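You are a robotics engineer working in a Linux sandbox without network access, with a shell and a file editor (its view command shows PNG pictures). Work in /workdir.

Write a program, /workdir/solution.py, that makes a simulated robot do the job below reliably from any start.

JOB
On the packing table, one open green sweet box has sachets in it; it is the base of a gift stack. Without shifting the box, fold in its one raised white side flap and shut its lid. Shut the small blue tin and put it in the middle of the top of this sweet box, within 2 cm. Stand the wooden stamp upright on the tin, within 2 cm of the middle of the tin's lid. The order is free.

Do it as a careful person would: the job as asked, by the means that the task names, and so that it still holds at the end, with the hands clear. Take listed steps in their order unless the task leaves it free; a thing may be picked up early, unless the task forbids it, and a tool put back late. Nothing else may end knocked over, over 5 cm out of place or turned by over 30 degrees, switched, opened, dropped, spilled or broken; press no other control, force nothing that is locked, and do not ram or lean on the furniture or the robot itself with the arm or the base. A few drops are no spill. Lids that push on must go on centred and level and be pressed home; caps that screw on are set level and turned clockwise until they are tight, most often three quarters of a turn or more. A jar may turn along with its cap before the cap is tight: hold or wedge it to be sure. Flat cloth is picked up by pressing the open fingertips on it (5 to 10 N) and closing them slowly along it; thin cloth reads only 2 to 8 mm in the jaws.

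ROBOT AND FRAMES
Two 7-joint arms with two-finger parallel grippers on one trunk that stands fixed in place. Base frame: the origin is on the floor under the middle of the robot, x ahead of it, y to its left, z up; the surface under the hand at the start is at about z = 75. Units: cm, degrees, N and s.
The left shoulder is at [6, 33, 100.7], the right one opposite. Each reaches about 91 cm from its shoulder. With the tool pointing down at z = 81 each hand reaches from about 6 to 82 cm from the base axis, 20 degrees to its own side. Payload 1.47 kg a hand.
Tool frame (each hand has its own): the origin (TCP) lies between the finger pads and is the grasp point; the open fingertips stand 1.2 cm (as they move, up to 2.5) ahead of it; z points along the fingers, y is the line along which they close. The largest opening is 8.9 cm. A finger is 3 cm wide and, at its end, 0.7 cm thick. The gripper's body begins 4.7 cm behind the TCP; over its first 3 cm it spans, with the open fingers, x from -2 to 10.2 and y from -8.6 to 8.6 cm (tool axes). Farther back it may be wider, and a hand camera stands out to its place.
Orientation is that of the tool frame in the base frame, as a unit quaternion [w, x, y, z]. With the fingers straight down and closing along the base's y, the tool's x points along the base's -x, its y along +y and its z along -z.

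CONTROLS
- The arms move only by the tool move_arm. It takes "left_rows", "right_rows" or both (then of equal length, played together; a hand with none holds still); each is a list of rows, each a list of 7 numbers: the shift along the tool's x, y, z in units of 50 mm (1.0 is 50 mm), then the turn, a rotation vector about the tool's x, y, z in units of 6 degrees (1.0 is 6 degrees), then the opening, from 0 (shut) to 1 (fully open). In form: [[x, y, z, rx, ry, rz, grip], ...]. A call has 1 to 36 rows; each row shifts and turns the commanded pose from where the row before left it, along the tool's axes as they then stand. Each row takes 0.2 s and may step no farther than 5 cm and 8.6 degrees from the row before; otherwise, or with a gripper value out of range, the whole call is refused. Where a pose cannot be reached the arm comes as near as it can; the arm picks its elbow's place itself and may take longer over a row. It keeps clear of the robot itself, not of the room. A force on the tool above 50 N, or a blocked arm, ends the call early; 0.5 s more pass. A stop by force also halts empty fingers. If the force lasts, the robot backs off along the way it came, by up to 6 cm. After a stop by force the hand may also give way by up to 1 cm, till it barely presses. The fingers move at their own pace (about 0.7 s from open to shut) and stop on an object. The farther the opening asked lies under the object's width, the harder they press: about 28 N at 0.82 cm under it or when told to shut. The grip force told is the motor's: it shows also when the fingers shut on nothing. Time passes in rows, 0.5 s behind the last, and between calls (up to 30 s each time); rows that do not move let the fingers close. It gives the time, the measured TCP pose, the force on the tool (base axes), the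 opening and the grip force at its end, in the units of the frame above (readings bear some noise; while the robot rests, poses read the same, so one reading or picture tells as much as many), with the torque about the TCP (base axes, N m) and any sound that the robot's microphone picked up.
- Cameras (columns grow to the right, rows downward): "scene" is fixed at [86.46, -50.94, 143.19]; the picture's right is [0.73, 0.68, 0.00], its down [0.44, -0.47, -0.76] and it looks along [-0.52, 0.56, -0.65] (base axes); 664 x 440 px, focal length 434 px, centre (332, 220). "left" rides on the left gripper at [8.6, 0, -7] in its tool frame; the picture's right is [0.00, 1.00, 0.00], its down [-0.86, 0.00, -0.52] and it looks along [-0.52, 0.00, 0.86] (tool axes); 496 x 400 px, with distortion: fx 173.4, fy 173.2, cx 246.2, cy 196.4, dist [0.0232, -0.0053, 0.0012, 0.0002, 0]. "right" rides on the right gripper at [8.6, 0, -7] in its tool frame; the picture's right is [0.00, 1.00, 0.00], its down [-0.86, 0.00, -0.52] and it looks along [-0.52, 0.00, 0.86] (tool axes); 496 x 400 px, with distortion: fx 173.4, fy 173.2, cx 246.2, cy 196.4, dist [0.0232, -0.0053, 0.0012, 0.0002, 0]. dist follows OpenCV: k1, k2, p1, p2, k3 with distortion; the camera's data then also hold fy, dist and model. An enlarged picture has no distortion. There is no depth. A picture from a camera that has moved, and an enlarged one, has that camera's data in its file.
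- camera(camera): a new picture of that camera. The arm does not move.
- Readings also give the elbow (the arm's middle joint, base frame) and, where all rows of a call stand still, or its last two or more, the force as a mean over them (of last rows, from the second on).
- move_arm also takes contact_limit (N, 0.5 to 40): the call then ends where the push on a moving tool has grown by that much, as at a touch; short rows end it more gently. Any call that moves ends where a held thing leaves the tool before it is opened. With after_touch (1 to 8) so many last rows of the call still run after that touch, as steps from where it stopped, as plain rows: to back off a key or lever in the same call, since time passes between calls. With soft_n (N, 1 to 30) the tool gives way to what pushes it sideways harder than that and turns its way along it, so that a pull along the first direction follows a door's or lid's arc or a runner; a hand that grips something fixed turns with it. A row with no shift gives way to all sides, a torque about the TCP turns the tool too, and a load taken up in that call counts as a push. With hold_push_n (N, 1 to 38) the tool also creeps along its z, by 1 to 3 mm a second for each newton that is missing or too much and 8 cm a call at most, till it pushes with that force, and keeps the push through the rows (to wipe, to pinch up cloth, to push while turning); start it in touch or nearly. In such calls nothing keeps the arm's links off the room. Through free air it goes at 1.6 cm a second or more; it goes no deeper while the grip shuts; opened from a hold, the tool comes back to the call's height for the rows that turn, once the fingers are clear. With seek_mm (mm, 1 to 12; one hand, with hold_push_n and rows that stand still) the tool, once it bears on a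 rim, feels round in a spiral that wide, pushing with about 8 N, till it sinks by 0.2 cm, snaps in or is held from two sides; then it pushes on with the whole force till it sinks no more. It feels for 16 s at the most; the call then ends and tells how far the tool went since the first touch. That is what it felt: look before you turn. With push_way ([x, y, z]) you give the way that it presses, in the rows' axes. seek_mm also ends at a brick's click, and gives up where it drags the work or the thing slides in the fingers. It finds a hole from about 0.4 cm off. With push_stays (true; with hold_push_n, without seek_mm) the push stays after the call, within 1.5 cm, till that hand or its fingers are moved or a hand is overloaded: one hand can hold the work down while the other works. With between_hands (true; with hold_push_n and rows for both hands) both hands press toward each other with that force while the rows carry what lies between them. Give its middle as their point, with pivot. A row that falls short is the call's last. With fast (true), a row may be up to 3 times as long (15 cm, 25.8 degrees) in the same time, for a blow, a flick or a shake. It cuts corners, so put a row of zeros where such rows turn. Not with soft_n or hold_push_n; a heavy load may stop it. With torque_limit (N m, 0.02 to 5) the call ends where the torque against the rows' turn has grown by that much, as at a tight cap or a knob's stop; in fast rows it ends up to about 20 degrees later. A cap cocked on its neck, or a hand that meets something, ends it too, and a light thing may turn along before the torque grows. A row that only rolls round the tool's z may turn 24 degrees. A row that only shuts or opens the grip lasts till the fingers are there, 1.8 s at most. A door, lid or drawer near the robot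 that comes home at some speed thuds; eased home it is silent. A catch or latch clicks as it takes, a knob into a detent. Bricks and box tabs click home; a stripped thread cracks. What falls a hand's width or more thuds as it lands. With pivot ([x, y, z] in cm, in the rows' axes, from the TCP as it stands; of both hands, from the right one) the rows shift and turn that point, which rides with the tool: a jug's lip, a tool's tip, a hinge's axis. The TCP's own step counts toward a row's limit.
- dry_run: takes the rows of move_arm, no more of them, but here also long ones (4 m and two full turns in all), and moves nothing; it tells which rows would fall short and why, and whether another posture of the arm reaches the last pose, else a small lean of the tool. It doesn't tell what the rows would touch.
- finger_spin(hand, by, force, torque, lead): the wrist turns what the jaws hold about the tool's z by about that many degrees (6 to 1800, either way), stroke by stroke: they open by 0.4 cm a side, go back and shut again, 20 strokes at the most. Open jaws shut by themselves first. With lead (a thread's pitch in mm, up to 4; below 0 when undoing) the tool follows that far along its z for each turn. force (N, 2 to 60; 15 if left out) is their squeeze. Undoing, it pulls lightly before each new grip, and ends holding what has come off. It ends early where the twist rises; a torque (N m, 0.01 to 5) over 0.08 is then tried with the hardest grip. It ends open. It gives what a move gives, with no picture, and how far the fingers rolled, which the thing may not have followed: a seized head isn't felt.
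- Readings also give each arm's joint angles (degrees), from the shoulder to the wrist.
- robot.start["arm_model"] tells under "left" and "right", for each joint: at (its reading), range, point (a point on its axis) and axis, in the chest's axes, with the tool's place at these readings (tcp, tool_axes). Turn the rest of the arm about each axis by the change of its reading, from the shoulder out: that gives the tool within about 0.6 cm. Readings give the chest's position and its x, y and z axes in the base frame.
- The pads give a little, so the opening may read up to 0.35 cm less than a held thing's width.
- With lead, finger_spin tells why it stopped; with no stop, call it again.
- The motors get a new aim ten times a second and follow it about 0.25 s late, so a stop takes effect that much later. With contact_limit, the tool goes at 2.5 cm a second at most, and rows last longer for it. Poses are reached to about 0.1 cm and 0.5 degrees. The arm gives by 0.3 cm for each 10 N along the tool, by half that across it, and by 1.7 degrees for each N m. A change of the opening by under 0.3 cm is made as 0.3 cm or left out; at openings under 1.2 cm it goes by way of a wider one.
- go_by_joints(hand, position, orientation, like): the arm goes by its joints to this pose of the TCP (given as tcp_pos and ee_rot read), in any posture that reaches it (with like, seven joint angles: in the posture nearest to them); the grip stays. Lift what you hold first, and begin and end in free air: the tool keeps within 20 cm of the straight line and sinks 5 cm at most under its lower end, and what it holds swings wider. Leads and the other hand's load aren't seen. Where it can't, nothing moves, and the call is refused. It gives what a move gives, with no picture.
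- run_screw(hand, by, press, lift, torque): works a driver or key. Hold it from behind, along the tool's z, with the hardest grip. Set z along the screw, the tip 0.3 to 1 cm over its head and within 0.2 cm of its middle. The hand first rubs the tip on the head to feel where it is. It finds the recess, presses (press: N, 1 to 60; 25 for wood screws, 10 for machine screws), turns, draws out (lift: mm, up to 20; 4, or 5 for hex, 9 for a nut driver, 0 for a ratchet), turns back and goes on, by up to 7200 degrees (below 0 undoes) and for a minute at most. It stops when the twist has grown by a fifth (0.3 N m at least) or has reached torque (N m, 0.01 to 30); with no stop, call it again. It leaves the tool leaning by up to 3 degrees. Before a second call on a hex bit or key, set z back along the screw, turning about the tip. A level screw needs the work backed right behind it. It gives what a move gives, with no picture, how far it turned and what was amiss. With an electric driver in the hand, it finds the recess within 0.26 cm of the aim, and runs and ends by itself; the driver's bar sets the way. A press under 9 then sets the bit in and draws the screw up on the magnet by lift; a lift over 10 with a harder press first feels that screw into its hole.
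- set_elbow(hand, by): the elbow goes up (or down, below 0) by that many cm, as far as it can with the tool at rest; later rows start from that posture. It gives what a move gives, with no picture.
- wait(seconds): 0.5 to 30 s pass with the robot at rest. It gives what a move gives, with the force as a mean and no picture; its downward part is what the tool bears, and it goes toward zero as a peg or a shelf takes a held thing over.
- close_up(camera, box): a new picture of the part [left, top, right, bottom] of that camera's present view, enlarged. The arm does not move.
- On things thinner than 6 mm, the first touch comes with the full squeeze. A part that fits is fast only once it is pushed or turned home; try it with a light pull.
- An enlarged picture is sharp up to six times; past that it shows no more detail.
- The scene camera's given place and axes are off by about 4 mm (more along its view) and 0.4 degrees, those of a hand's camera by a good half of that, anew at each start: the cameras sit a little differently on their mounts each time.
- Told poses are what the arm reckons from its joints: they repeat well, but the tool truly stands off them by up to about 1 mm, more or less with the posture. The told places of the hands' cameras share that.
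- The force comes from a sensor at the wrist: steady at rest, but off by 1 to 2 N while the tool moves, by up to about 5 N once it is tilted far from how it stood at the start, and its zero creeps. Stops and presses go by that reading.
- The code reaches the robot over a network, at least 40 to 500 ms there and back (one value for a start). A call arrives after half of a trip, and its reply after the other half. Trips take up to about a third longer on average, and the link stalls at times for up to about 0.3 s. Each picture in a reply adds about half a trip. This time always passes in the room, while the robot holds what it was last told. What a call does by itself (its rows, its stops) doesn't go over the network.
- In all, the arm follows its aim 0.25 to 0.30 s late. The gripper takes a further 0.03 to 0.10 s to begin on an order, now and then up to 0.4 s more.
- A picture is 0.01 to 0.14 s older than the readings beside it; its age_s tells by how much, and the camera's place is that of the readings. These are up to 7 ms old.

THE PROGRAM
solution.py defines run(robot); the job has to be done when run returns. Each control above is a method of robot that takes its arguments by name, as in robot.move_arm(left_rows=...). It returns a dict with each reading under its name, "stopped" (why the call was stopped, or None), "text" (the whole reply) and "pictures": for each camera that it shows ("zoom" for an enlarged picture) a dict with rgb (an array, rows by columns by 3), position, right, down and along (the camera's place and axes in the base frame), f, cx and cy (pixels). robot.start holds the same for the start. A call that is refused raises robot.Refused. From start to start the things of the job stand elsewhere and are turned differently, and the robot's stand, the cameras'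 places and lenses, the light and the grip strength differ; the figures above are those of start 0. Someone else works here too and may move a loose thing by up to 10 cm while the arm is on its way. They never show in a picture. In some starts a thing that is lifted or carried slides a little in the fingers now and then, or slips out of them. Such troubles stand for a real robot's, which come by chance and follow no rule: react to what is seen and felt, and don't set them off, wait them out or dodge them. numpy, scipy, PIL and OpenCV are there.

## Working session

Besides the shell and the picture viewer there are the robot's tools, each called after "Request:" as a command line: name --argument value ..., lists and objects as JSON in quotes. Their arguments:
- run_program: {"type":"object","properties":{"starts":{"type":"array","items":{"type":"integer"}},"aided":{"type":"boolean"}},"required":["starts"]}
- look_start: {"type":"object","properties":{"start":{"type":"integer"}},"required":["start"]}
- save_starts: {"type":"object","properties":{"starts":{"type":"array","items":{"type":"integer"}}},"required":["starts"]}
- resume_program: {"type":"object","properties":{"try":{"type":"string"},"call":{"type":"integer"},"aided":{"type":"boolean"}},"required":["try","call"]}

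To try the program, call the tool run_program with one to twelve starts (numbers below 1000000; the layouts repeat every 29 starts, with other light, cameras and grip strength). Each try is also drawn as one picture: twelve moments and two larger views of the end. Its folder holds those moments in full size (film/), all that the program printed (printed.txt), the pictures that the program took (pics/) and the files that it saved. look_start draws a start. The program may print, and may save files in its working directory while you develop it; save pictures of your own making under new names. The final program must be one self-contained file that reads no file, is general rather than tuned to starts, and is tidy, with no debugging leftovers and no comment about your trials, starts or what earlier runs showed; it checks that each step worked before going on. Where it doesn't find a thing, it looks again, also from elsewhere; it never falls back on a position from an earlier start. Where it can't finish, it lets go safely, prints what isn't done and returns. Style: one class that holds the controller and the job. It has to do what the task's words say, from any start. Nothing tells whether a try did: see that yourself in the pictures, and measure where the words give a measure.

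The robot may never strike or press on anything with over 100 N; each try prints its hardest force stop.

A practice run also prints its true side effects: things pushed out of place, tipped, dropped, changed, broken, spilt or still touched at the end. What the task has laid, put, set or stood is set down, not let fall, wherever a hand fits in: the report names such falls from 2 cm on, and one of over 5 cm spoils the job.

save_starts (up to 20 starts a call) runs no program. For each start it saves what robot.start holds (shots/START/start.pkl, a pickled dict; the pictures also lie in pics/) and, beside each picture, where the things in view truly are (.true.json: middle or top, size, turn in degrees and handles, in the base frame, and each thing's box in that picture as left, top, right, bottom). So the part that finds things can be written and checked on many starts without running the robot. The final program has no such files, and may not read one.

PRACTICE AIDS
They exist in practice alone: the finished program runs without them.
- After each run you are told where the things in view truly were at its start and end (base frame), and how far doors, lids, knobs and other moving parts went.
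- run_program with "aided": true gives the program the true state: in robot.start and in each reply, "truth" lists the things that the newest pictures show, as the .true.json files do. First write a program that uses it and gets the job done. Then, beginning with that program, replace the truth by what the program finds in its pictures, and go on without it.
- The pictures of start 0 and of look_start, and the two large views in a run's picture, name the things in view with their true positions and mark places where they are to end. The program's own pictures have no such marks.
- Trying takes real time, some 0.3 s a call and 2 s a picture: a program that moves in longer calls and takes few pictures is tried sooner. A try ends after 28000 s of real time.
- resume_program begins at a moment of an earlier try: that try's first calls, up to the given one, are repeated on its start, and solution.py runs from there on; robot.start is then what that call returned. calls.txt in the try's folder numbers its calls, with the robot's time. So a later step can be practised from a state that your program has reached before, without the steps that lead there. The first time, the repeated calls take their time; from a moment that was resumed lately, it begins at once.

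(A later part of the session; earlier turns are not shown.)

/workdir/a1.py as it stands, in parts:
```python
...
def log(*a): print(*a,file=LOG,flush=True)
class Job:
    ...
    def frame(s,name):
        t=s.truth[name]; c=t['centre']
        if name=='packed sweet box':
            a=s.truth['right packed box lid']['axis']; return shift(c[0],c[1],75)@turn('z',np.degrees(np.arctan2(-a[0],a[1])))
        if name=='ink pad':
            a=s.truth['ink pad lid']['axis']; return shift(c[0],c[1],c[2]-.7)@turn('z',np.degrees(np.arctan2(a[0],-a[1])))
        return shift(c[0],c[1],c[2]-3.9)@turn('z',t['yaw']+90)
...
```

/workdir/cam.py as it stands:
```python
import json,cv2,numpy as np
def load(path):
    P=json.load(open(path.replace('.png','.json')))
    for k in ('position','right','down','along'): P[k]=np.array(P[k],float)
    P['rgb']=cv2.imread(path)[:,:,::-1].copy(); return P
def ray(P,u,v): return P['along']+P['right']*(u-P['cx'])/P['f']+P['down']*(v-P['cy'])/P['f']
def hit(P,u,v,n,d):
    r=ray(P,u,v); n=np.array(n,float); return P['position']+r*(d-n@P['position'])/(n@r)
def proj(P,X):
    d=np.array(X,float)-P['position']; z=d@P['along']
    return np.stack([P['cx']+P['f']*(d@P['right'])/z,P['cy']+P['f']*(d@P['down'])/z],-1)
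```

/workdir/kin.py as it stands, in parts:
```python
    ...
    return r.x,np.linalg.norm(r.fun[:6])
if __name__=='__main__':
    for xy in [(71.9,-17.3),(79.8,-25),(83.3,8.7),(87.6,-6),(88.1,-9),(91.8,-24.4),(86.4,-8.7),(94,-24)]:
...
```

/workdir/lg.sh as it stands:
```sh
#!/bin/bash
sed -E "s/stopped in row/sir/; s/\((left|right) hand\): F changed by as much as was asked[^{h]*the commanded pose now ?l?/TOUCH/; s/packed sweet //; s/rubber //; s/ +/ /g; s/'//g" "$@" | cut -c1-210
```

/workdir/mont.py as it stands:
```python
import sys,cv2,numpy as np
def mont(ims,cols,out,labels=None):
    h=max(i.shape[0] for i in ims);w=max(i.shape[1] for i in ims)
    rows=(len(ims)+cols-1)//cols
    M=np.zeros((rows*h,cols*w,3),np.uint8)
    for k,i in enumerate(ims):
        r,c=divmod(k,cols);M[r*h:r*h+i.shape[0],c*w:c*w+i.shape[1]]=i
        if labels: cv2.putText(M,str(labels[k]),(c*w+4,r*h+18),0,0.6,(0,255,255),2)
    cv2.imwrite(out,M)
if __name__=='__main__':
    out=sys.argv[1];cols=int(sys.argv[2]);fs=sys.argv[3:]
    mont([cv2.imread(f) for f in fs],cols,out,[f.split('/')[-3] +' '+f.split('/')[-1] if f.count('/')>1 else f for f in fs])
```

View /workdir/runs/011_start0/film.png

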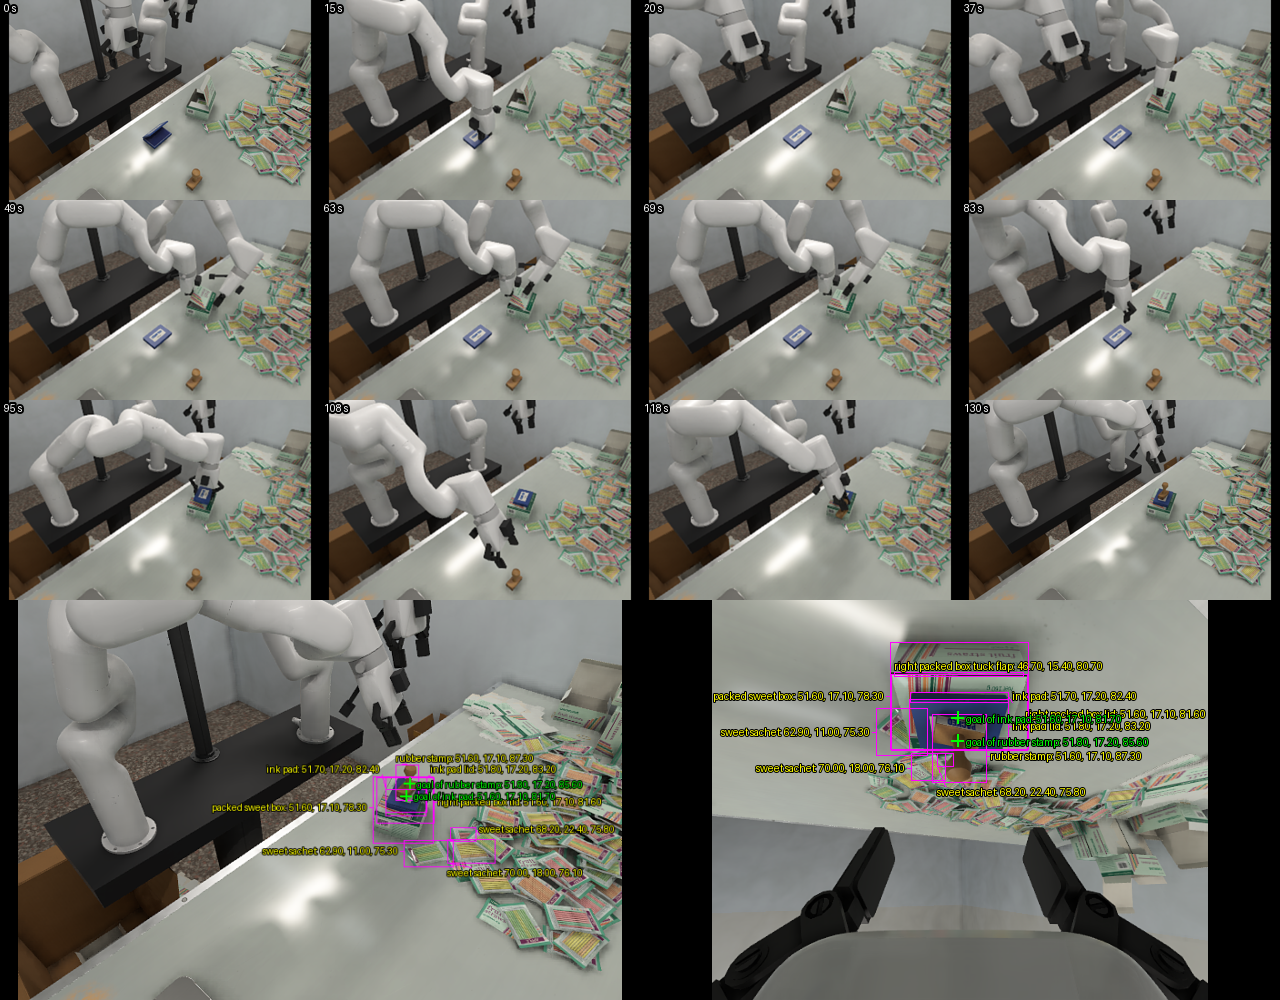

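```bash
cd /workdir && ./lg.sh runs/012_start2/log.txt
```

```text
l 1.4 [ 39.97 30.06 110. ] e 0.07 F [0.0, -0.1, 0.1] w 8.88 {right dust flap: 29.9, lid: 66.0, ink pad lid: 49.9, ink pad: ([52.8, -2.8, 75.7], 95.0, 0), stamp: ([69.6, -27.0, 78.9], -85.0, 0), tuck flap: 62.1,
r 3.6 [ 40.02 -21.93 109.97] e 0.08 F [-0.1, -0.2, -0.1] w 8.88 
== shut tin
r 7.8 [52.75 -2.76 89.99] e 0.06 F [-0.1, 0.0, -0.3] w 8.88 
r 9.2 [51.64 -2.82 84.87] e 0.11 F [0.0, -0.3, 0.3] w 0.0 
r 12.1 [55.22 -2.56 79.76] e 0.06 F [0.3, 0.3, 0.3] w 0.0 {ink pad lid: 5.0}
r 17.3 [55.26 -2.54 79.16] e 1.73 F [-0.2, -0.2, 1.4] w 0.0 sir 23 TOUCH heard: click {ink pad lid: -0.0, ink pad: ([52.9, -2.7, 75.7], 95.0, 0)}
r 18.9 [55.15 -2.5 82.03] e 0.17 F [0.0, 0.1, -0.2] w 0.0 
r 23.3 [ 39.92 -22.02 109.82] e 0.2 F [-0.1, -0.1, -0.1] w 8.88 
== box
l 24.8 [ 47.88 20. 101.98] e 0.08 F [-0.3, -0.1, 0.1] w 8.88 
l 26.9 [52.54 15.95 86.63] e 0.08 F [-0.2, 0.0, 0.5] w 0.0 
l 32.2 [52.6 15.95 84.42] e 0.57 F [0.0, -0.1, 0.1] w 0.0 sir 24 TOUCH {right dust flap: -0.0}
l 34.2 [ 47.84 19.9 101.92] e 0.14 F [-0.7, 0.0, -0.2] w 0.0 
l 36.0 [56.86 23.92 92.51] e 0.05 F [-0.4, -0.1, 0.0] w 0.0 
l 39.8 [51.16 21.42 85.93] e 0.05 F [-0.4, 0.0, -0.2] w 0.0 {lid: 12.0}
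l 41.4 [ 47.92 20.03 102. ] e 0.09 F [0.0, 0.0, -0.5] w 0.0 
l 44.0 [60.16 26.33 82.3 ] e 0.06 F [-0.1, -0.5, -0.1] w 0.0 
l 45.6 [59.17 25.91 82.32] e 0.08 F [-0.2, -0.1, 0.0] w 0.0 
r 49.6 [44.06 18.11 84.32] e 0.1 F [0.3, 0.2, 0.1] w 0.0 
r 53.6 [46.42 19.15 84.35] e 0.11 F [-1.1, -0.6, 0.2] w 0.0 heard: thud {lid: 17.9, tuck flap: 6.7, box: ([52.6, 22.0, 78.3], -66.0, 0)}
r 56.8 [46.47 19.2 83.91] e 0.47 F [-0.8, 0.0, 1.2] w 0.0 sir 13 TOUCH {lid: 15.6, tuck flap: 4.0, box: ([52.5, 22.1, 78.3], -66.0, 0)}
r 57.6 [46.47 19.2 83.87] e 0.11 F [-1.1, -0.5, 2.9] w 0.0 {lid: 15.4, box: ([52.6, 22.1, 78.3], -66.0, 0)}
l 59.9 [52.46 26.53 86.69] e 0.12 F [-0.1, 0.0, 0.1] w 0.0 {lid: 15.3, tuck flap: 4.9, box: ([52.6, 22.1, 78.2], -66.0, 0)}
l 68.9 [51.99 26.3 84.74] e 0.15 F [0.1, 0.4, 1.1] w 0.0 {lid: 5.8, tuck flap: 5.5}
r 70.3 [45.89 18.9 84.44] e 0.04 F [0.3, 0.2, 0.1] w 0.0 {lid: 5.6, tuck flap: 5.8, box: ([52.6, 22.1, 78.3], -66.0, 0)}
l 73.3 [52.01 26.32 84.39] e 0.87 F [-0.3, -0.3, 2.7] w 0.0 sir 12 TOUCH heard: thud {lid: -0.0, tuck flap: 9.9}
r 74.9 [42.64 10.86 93.48] e 0.08 F [0.6, 0.1, 0.6] w 0.0 
r 77.7 [ 40.06 -21.9 110.05] e 0.13 F [0.3, 0.2, -0.1] w 8.88 
l 78.5 [51.94 26.24 87.25] e 0.18 F [-0.5, 0.0, 0.0] w 0.0 
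l 80.6 [ 47.93 19.91 101.9 ] e 0.11 F [-0.1, 0.0, -0.4] w 8.88 
l 82.3 [ 39.93 29.91 109.91] e 0.15 F [-0.6, 0.0, -0.3] w 8.88 
== tin
r 85.7 [52.96 -2.68 89.98] e 0.07 F [0.4, 0.1, 0.1] w 8.88 
r 87.2 [52.94 -2.66 79.61] e 0.06 F [0.6, 0.3, 0.1] w 8.88 
r 88.8 [52.9 -2.72 77.09] e 0.02 F [0.3, 0.6, 0.2] w 8.88 
r 90.5 [52.89 -2.73 77.11] e 0.03 F [0.3, 0.3, 0.3] w 7.2 {ink pad: ([52.9, -2.8, 75.7], 95.0, 0)}
r 91.7 [52.93 -2.69 79.11] e 0.03 F [0.2, 0.2, -0.6] w 7.2 {ink pad: ([52.9, -2.7, 77.7], 95.0, 0)}
r 93.9 [57.51 4.81 79.17] e 3.18 F [0.6, -0.2, 1.2] w 0.0 sir 5 (right hand): the held thing left the tool; the commanded pose is now the {ink pad: ([55.2, -0.1, 75.7], 103.0, 0)}
r 94.7 [58.3 6. 81.94] e 3.79 F [0.7, -0.1, 0.7] w 0.0 sir 2 (right hand): the held thing left the tool; the commanded pose is now the 
r 97.4 [52.46 21.97 85.46] e 0.22 F [0.7, 0.3, 0.5] w 0.0 {box: ([51.7, 24.7, 78.3], -67.0, 0)}
r 98.9 [52.43 21.92 85.32] e 8.03 F [0.6, 0.1, 0.0] w 8.88 right hand out of reach, approached as far as the arm can: row 1 (row 1: the arm is stretched; short by 4.0 cm and 0.0 degrees) 
r 101.1 [55.23 -0. 89.95] e 0.12 F [-0.3, 0.6, 0.5] w 8.88 
r 102.5 [55.33 -0.09 79.69] e 0.16 F [0.3, -0.5, 0.4] w 8.88 
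r 104.1 [ 5.532e+01 -6.000e-02 7.709e+01] e 0.13 F [0.2, 0.4, 0.1] w 8.88 
r 105.6 [ 5.532e+01 -6.000e-02 7.710e+01] e 0.13 F [-0.1, 0.2, 0.3] w 7.2 {ink pad: ([55.3, -0.1, 75.7], 103.0, 0)}
r 106.8 [55.25 -0.12 79.08] e 0.06 F [0.4, 0.3, -0.5] w 7.2 {ink pad: ([55.2, -0.1, 77.6], 103.0, 0)}
r 108.7 [58.01 10.01 78.99] e 0.08 F [0.2, 0.3, -0.4] w 7.2 {ink pad: ([58.0, 10.0, 77.5], 113.0, 0)}
r 110.1 [57.98 10.01 85.23] e 0.09 F [0.5, -0.1, -1.1] w 7.2 {ink pad: ([58.0, 10.0, 83.8], 114.0, 0)}
r 112.4 [52.99 21.32 85.27] e 3.62 F [0.7, 0.5, -0.3] w 7.2 right hand out of reach, approached as far as the arm can: row 8 (row 8: the arm is stretched; short by 1.9 cm and 0.0 degrees) {ink pad: ([53.0, 21.3
r 118.5 [51.87 22.57 83.84] e 2.35 F [0.1, 0.6, 0.3] w 7.2 sir 27 TOUCH {ink pad: ([51.9, 22.5, 82.4], 113.0, 0)}
r 119.7 [51.94 22.61 83.85] e 0.08 F [0.2, 0.4, -0.1] w 8.88 
r 120.7 [51.82 22.5 84.95] e 1.89 F [0.1, 0.3, -0.1] w 8.88 right hand out of reach, approached as far as the arm can: row 2 (row 2: the arm is stretched; short by 1.0 cm and 0.0 degrees) 
r 121.5 [51.71 22.55 85.96] e 13.22 F [0.4, 0.9, 0.2] w 8.88 right hand out of reach, approached as far as the arm can: row 1 (row 1: the arm is stretched; short by 2.4 cm and 0.0 degrees) 
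== stamp
l 122.6 [ 40. 29.9 109.87] e 0.16 F [-0.2, 0.1, 0.0] w 8.88 
r 127.5 [ 65.56 -27.34 90.45] e 0.17 F [0.3, 0.7, 0.3] w 8.88 
r 130.2 [ 69.57 -26.99 81.53] e 0.18 F [0.4, 0.3, 0.3] w 8.88 
r 131.7 [ 69.58 -26.98 81.5 ] e 0.21 F [0.3, 0.4, 0.3] w 2.92 {stamp: ([69.6, -27.0, 79.0], -85.0, 1)}
r 133.2 [ 69.54 -27.05 85.03] e 0.16 F [-0.2, 0.4, -0.5] w 2.92 {stamp: ([69.6, -27.0, 82.5], -85.0, 1)}
r 138.1 [56.53 9.26 85.18] e 0.06 F [0.4, -0.1, -0.3] w 2.92 {stamp: ([56.5, 9.3, 82.6], -71.0, 1)}
r 138.9 [56.51 9.26 85.18] e 6.38 F [0.4, -0.1, -0.3] w 2.92 
r 140.9 [51.87 22.44 85.21] e 6.35 F [0.7, 0.5, -0.8] w 2.92 {ink pad: ([49.1, 30.1, 82.4], 110.0, 0), stamp: ([51.9, 22.5, 82.7], -71.0, 1), box: ([49.1, 32.4, 78.3], -71.0, 0)}
r 142.5 [51.82 22.46 85.03] e 4.03 F [0.4, 0.5, 0.6] w 2.92 sir 4 TOUCH {ink pad: ([49.2, 30.2, 82.4], 110.0, 0), stamp: ([51.8, 22.5, 82.5], -71.0, 1)}
r 143.9 [51.83 22.42 85. ] e 0.05 F [0.5, 0.6, 0.2] w 8.83 {ink pad: ([48.0, 32.5, 82.4], 109.0, 0), stamp: ([52.1, 22.3, 78.9], -77.0, 0)}
r 145.8 [48.11 21.03 91.92] e 0.08 F [0.3, 0.3, 0.4] w 8.83 
r 146.7 [48.15 21.02 94.92] e 0.11 F [0.3, 0.9, -0.4] w 8.83 
```

```bash
cd /workdir
cat > shots.py <<'E'
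import pickle,cv2,glob,numpy as np
from mont import mont
def load(pattern,tags=None):
    out=[]
    for d in sorted(glob.glob(pattern)):
        try: S=pickle.load(open(d+'/shots.pkl','rb'))
        except FileNotFoundError: continue
        for k in S:
            if tags and k['tag'] not in tags: continue
            k['pic']['rgb']=cv2.imdecode(k['pic']['rgb'],1); k['run']=d.split('/')[-1]; out.append(k)
    return out
def show(S,cols,out='v/a.png',scale=1):
    mont([cv2.resize(k.get('draw',k['pic']['rgb'])[:,:,::-1],None,fx=scale,fy=scale,interpolation=cv2.INTER_AREA) for k in S],cols,out,[k['run'][4:]+' '+k['tag'] for k in S])
E
python -c "
from shots import *
S=load('runs/012_start[12]',['survey','tin_open','box_open','box_flap','box_ajar','box_shut'])+load('runs/012_start8',['box_open','box_shut'])
print([ (k['tag'],k['pic']['rgb'].shape) for k in S], S[0]['pic'].keys(), S[2]['pic'].keys())
show(S,4,scale=.9)"
```

```text
[('survey', (400, 496, 3)), ('survey', (400, 496, 3)), ('tin_open', (394, 496, 3)), ('box_open', (394, 496, 3)), ('box_flap', (394, 496, 3)), ('box_ajar', (394, 496, 3)), ('box_shut', (394, 496, 3)), ('survey', (400, 496, 3)), ('survey', (400, 496, 3)), ('tin_open', (394, 496, 3)), ('box_open', (394, 496, 3)), ('box_flap', (394, 496, 3)), ('box_ajar', (394, 496, 3)), ('box_shut', (394, 496, 3)), ('box_open', (394, 496, 3)), ('box_shut', (394, 496, 3))] dict_keys(['position', 'right', 'down', 'along', 'f', 'cx', 'cy', 'fy', 'dist', 'model', 'age_s', 'rgb']) dict_keys(['position', 'right', 'down', 'along', 'f', 'cx', 'cy', 'age_s', 'rgb'])
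```

View /workdir/v/a.png

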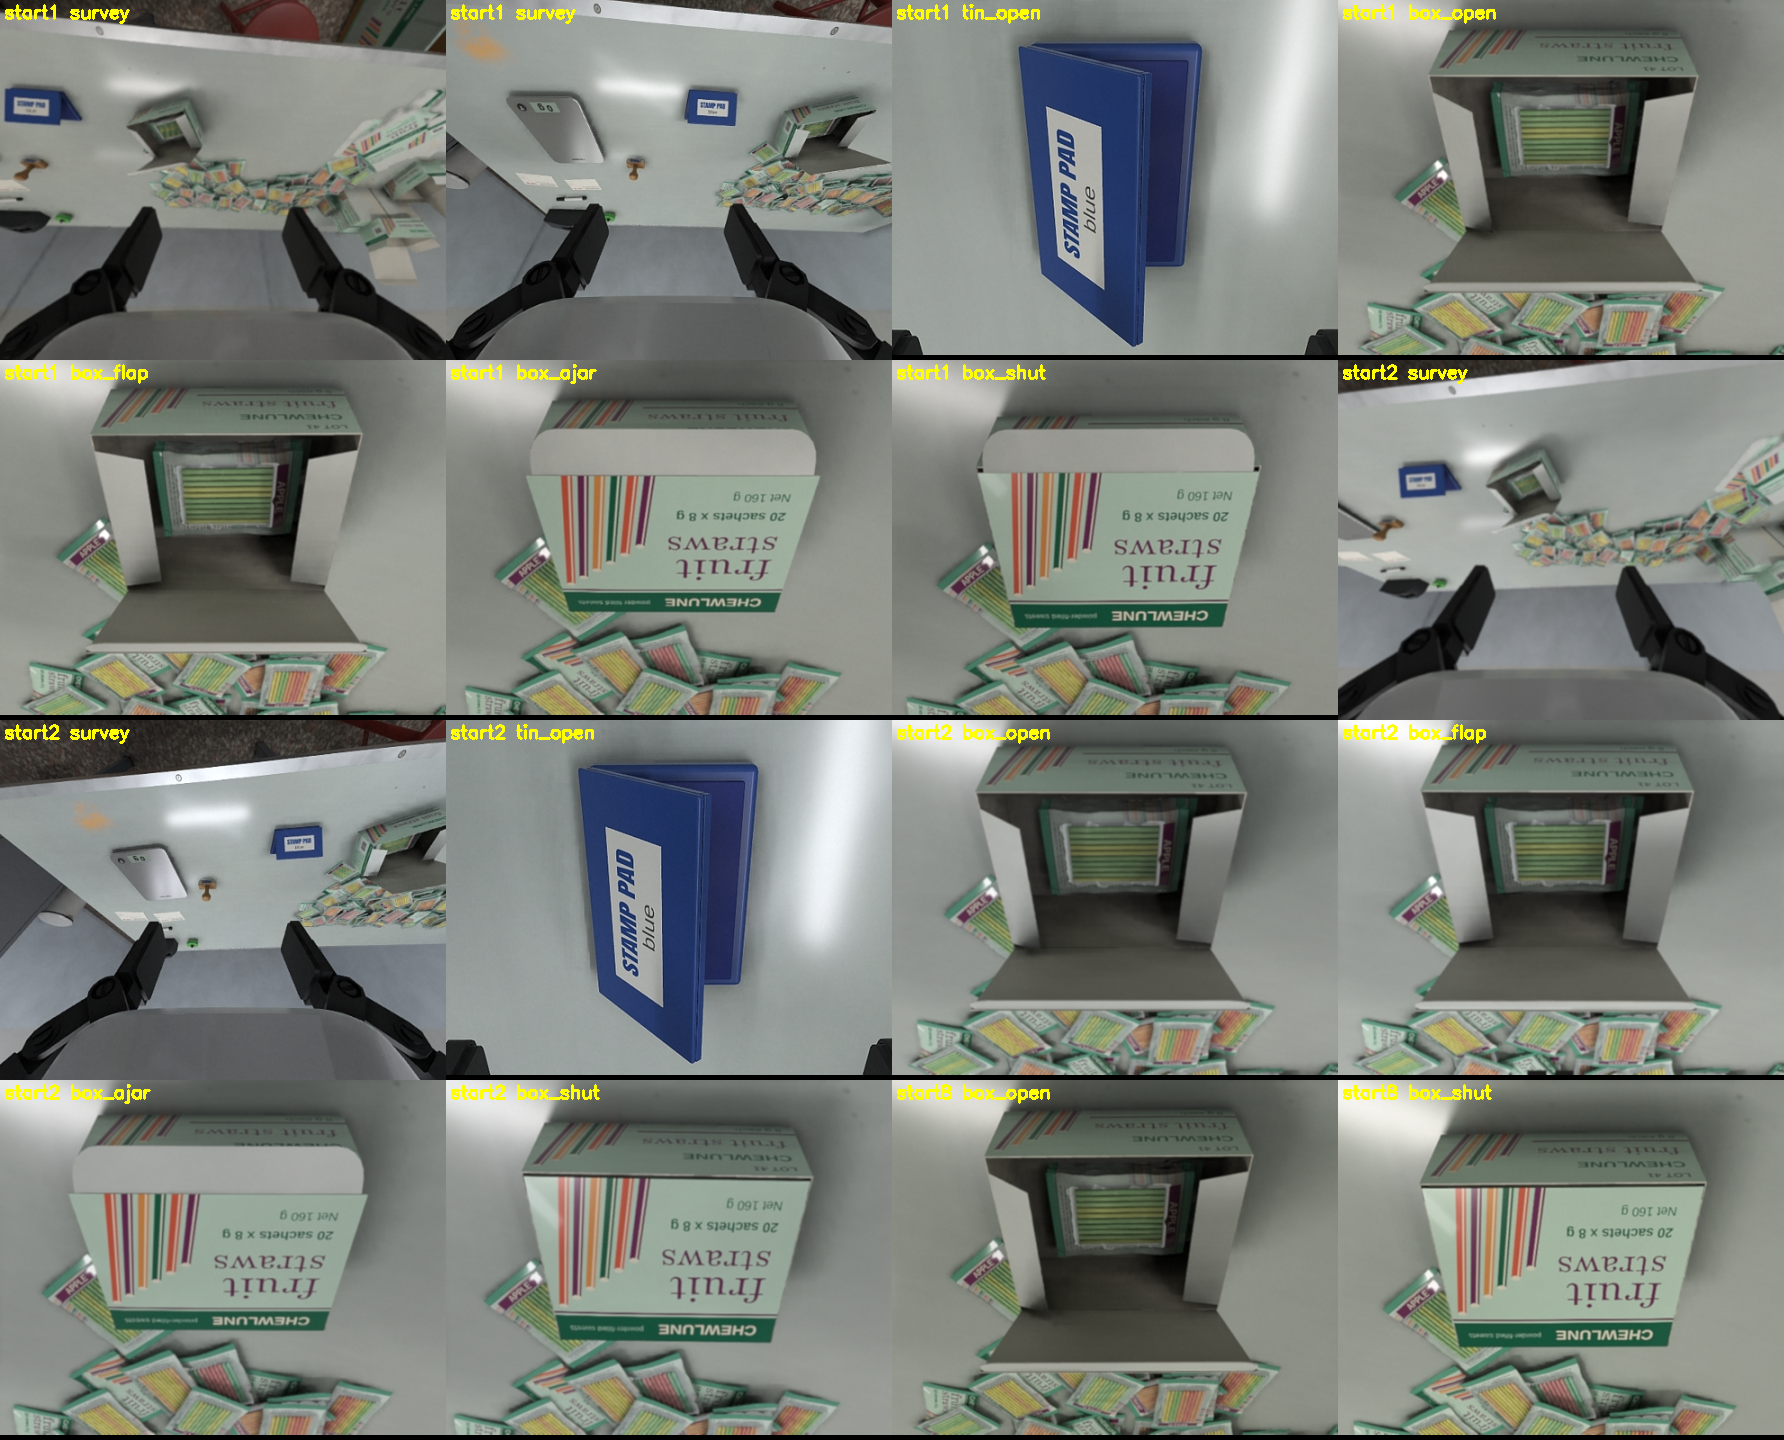

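```bash
cd /workdir && cat > rect.py <<'E'
from shots import *
from cam import proj
from scipy.spatial.transform import Rotation
def shift(x=0.,y=0.,z=0.):
    T=np.eye(4); T[:3,3]=x,y,z; return T
def turn(axis,deg):
    T=np.eye(4); T[:3,:3]=Rotation.from_euler(axis,deg,degrees=True).as_matrix(); return T
def boxframe(t):
    c=t['packed sweet box']['centre']; a=t['right packed box lid']['axis']
    return shift(c[0],c[1],75)@turn('z',np.degrees(np.arctan2(-a[0],a[1])))
def rect(P,F,xr,yr,s=30):
    for k in ('position','right','down','along'): P[k]=np.array(P[k])
    X,Y=np.meshgrid(np.arange(*xr,1/s),np.arange(*yr,1/s),indexing='ij')
    pts=np.stack([X,Y,0*X,1+0*X],-1)@F.T
    uv=proj(P,pts[...,:3]).astype(np.float32)-.5
    return cv2.remap(P['rgb'],uv[...,0],uv[...,1],cv2.INTER_LINEAR).astype(float)
def grid(im,xr,yr,s=30):
    im=np.ascontiguousarray(im[:,:,::-1]).astype(np.uint8)
    for x in range(int(xr[0]),int(xr[1])):
        cv2.line(im,(0,int((x-xr[0])*s)),(8,int((x-xr[0])*s)),(0,0,255)); cv2.putText(im,str(x),(10,int((x-xr[0])*s)+4),0,.35,(0,0,255))
    for y in range(int(yr[0]),int(yr[1])):
        cv2.line(im,(int((y-yr[0])*s),0),(int((y-yr[0])*s),8),(0,0,255)); cv2.putText(im,str(y),(int((y-yr[0])*s)-4,20),0,.35,(0,0,255))
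    return im
if __name__=='__main__':
    ims=[]
    for tag,lid in (('box_open',0),('box_flap',0),('box_flap',1),('box_ajar',1)):
        S=load('runs/01[12]*',[tag]); A=[]
        for k in S:
            F=boxframe(k['truth'])
            if lid: F=F@shift(5.38,0,6.7)@turn('y',k['truth']['right packed box lid']['now'])@shift(-5.38,0,0)
            else: F=F@shift(z=6.6)
            A.append(rect(k['pic'],F,(-8,8),(-10,10),36))
        ims.append(grid(np.mean(A,0),(-8,8),(-10,10),36))
    mont(ims,2,'v/a.png')
E
python rect.py
```

```text
(no output)
```

View /workdir/v/a.png

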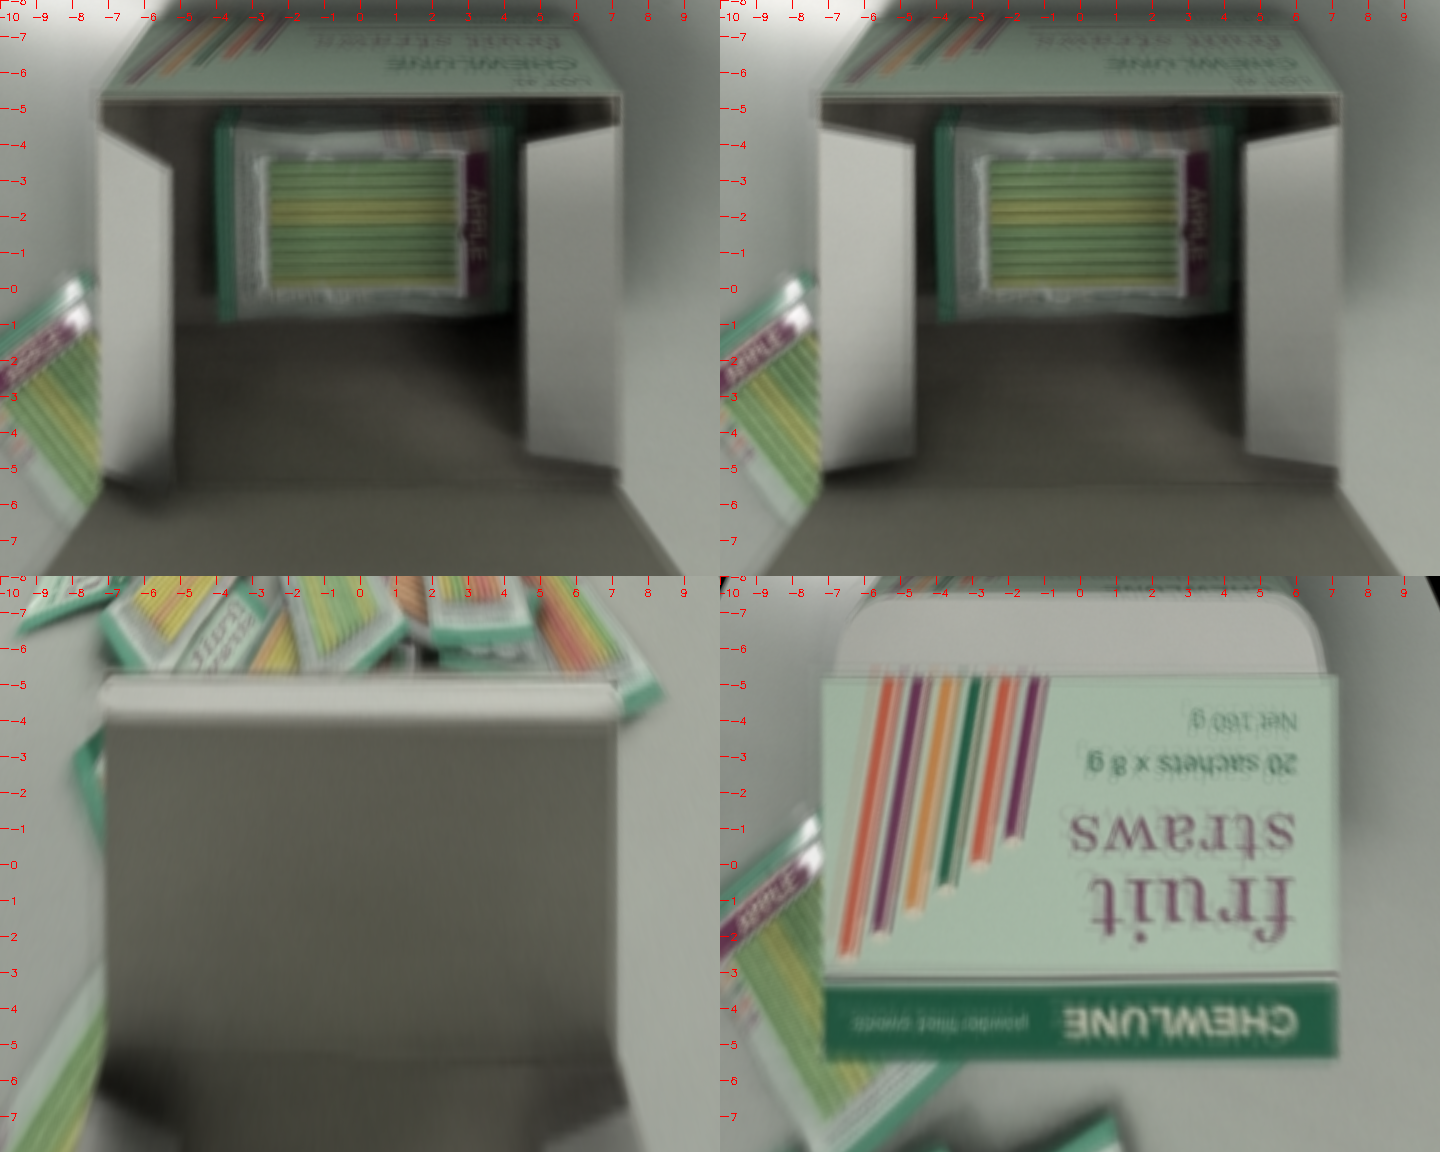

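```bash
cd /workdir && python -c "
from shots import *
S=load('runs/011_start0',['tin_shut','tin_lift','tin_over','tin_set','stamp','stamp_lift','stamp_over','stamp_set'])+load('runs/012_start8',['tin_shut','tin_over','stamp','stamp_lift'])+load('runs/012_start27',['tin_open','stamp','stamp_lift'])+load('runs/012_start23',['tin_open','tin_shut','stamp'])
show(S,6,scale=.6)"
for s in 1 2 8 12 13 20 23 27; do python - <<E
import re
L=open('/workdir/runs/012_start$s/log.txt').read().split('\n')
print($s,[ (l.split()[1],re.findall(r'stamp\': \(\[[^\]]*\]',l)[0][9:]) for l in L if "stamp':" in l][:3], [ (l.split()[1],re.findall(r'pad\': \(\[[^\]]*\]',l)[0][7:]) for l in L if "pad':" in l][:4])
E
done
```

```text
1 [('1.9', '[68.9, -33.2, 78.9]'), ('132.3', '[68.9, -33.2, 78.9]'), ('134.5', '[68.9, -33.2, 82.5]')] [('1.9', '[48.9, -11.9, 75.7]'), ('18.8', '[49.0, -11.9, 75.7]'), ('101.7', '[48.9, -11.9, 75.7]'), ('103.5', '[48.9, -12.0, 77.7]')]
2 [('1.4', '[69.6, -27.0, 78.9]'), ('131.7', '[69.6, -27.0, 79.0]'), ('133.2', '[69.6, -27.0, 82.5]')] [('1.4', '[52.8, -2.8, 75.7]'), ('17.3', '[52.9, -2.7, 75.7]'), ('90.5', '[52.9, -2.8, 75.7]'), ('91.7', '[52.9, -2.7, 77.7]')]
8 [('1.7', '[91.8, -24.4, 78.9]'), ('136.2', '[91.8, -24.4, 82.5]'), ('141.6', '[66.6, 6.4, 82.4]')] [('1.7', '[55.2, -10.6, 75.7]'), ('19.2', '[55.3, -10.6, 75.7]'), ('102.8', '[55.5, -10.6, 75.7]'), ('104.5', '[55.4, -10.6, 77.7]')]
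12 [('1.4', '[59.9, -2.3, 78.9]'), ('102.7', '[62.6, 0.3, 79.1]'), ('104.3', '[61.6, 0.2, 78.9]')] [('1.4', '[47.3, -11.6, 75.7]'), ('99.8', '[47.3, -11.6, 77.7]'), ('102.7', '[56.0, -2.1, 77.6]'), ('104.3', '[56.0, -2.1, 83.8]')]
13 [('1.6', '[66.2, -13.3, 78.9]'), ('148.4', '[66.1, -13.2, 79.0]'), ('151.0', '[66.1, -13.1, 82.4]')] [('1.6', '[52.4, -11.7, 75.7]'), ('117.0', '[52.4, -11.7, 77.7]'), ('120.4', '[63.1, -1.4, 77.5]'), ('122.3', '[63.1, -1.4, 83.8]')]
20 [('1.4', '[59.5, -14.3, 78.9]'), ('139.4', '[59.4, -14.3, 82.4]'), ('143.3', '[56.7, 6.2, 82.4]')] [('1.4', '[52.6, -7.0, 75.7]'), ('19.7', '[52.7, -7.0, 75.7]'), ('106.9', '[52.6, -7.0, 77.7]'), ('110.0', '[60.0, 5.8, 77.6]')]
23 [('1.8', '[85.7, -12.5, 78.9]'), ('123.7', '[85.7, -12.5, 78.9]'), ('125.6', '[85.7, -12.5, 82.5]')] [('1.8', '[41.8, -14.8, 75.7]'), ('16.5', '[41.9, -14.7, 75.7]'), ('96.3', '[42.0, -14.7, 75.7]'), ('97.7', '[41.9, -14.8, 77.8]')]
27 [('1.4', '[83.3, 8.7, 78.9]')] [('1.4', '[46.9, 0.9, 75.7]'), ('17.0', '[47.0, 0.9, 75.7]'), ('92.3', '[47.2, 0.9, 75.7]'), ('93.7', '[47.1, 0.9, 77.6]')]
```

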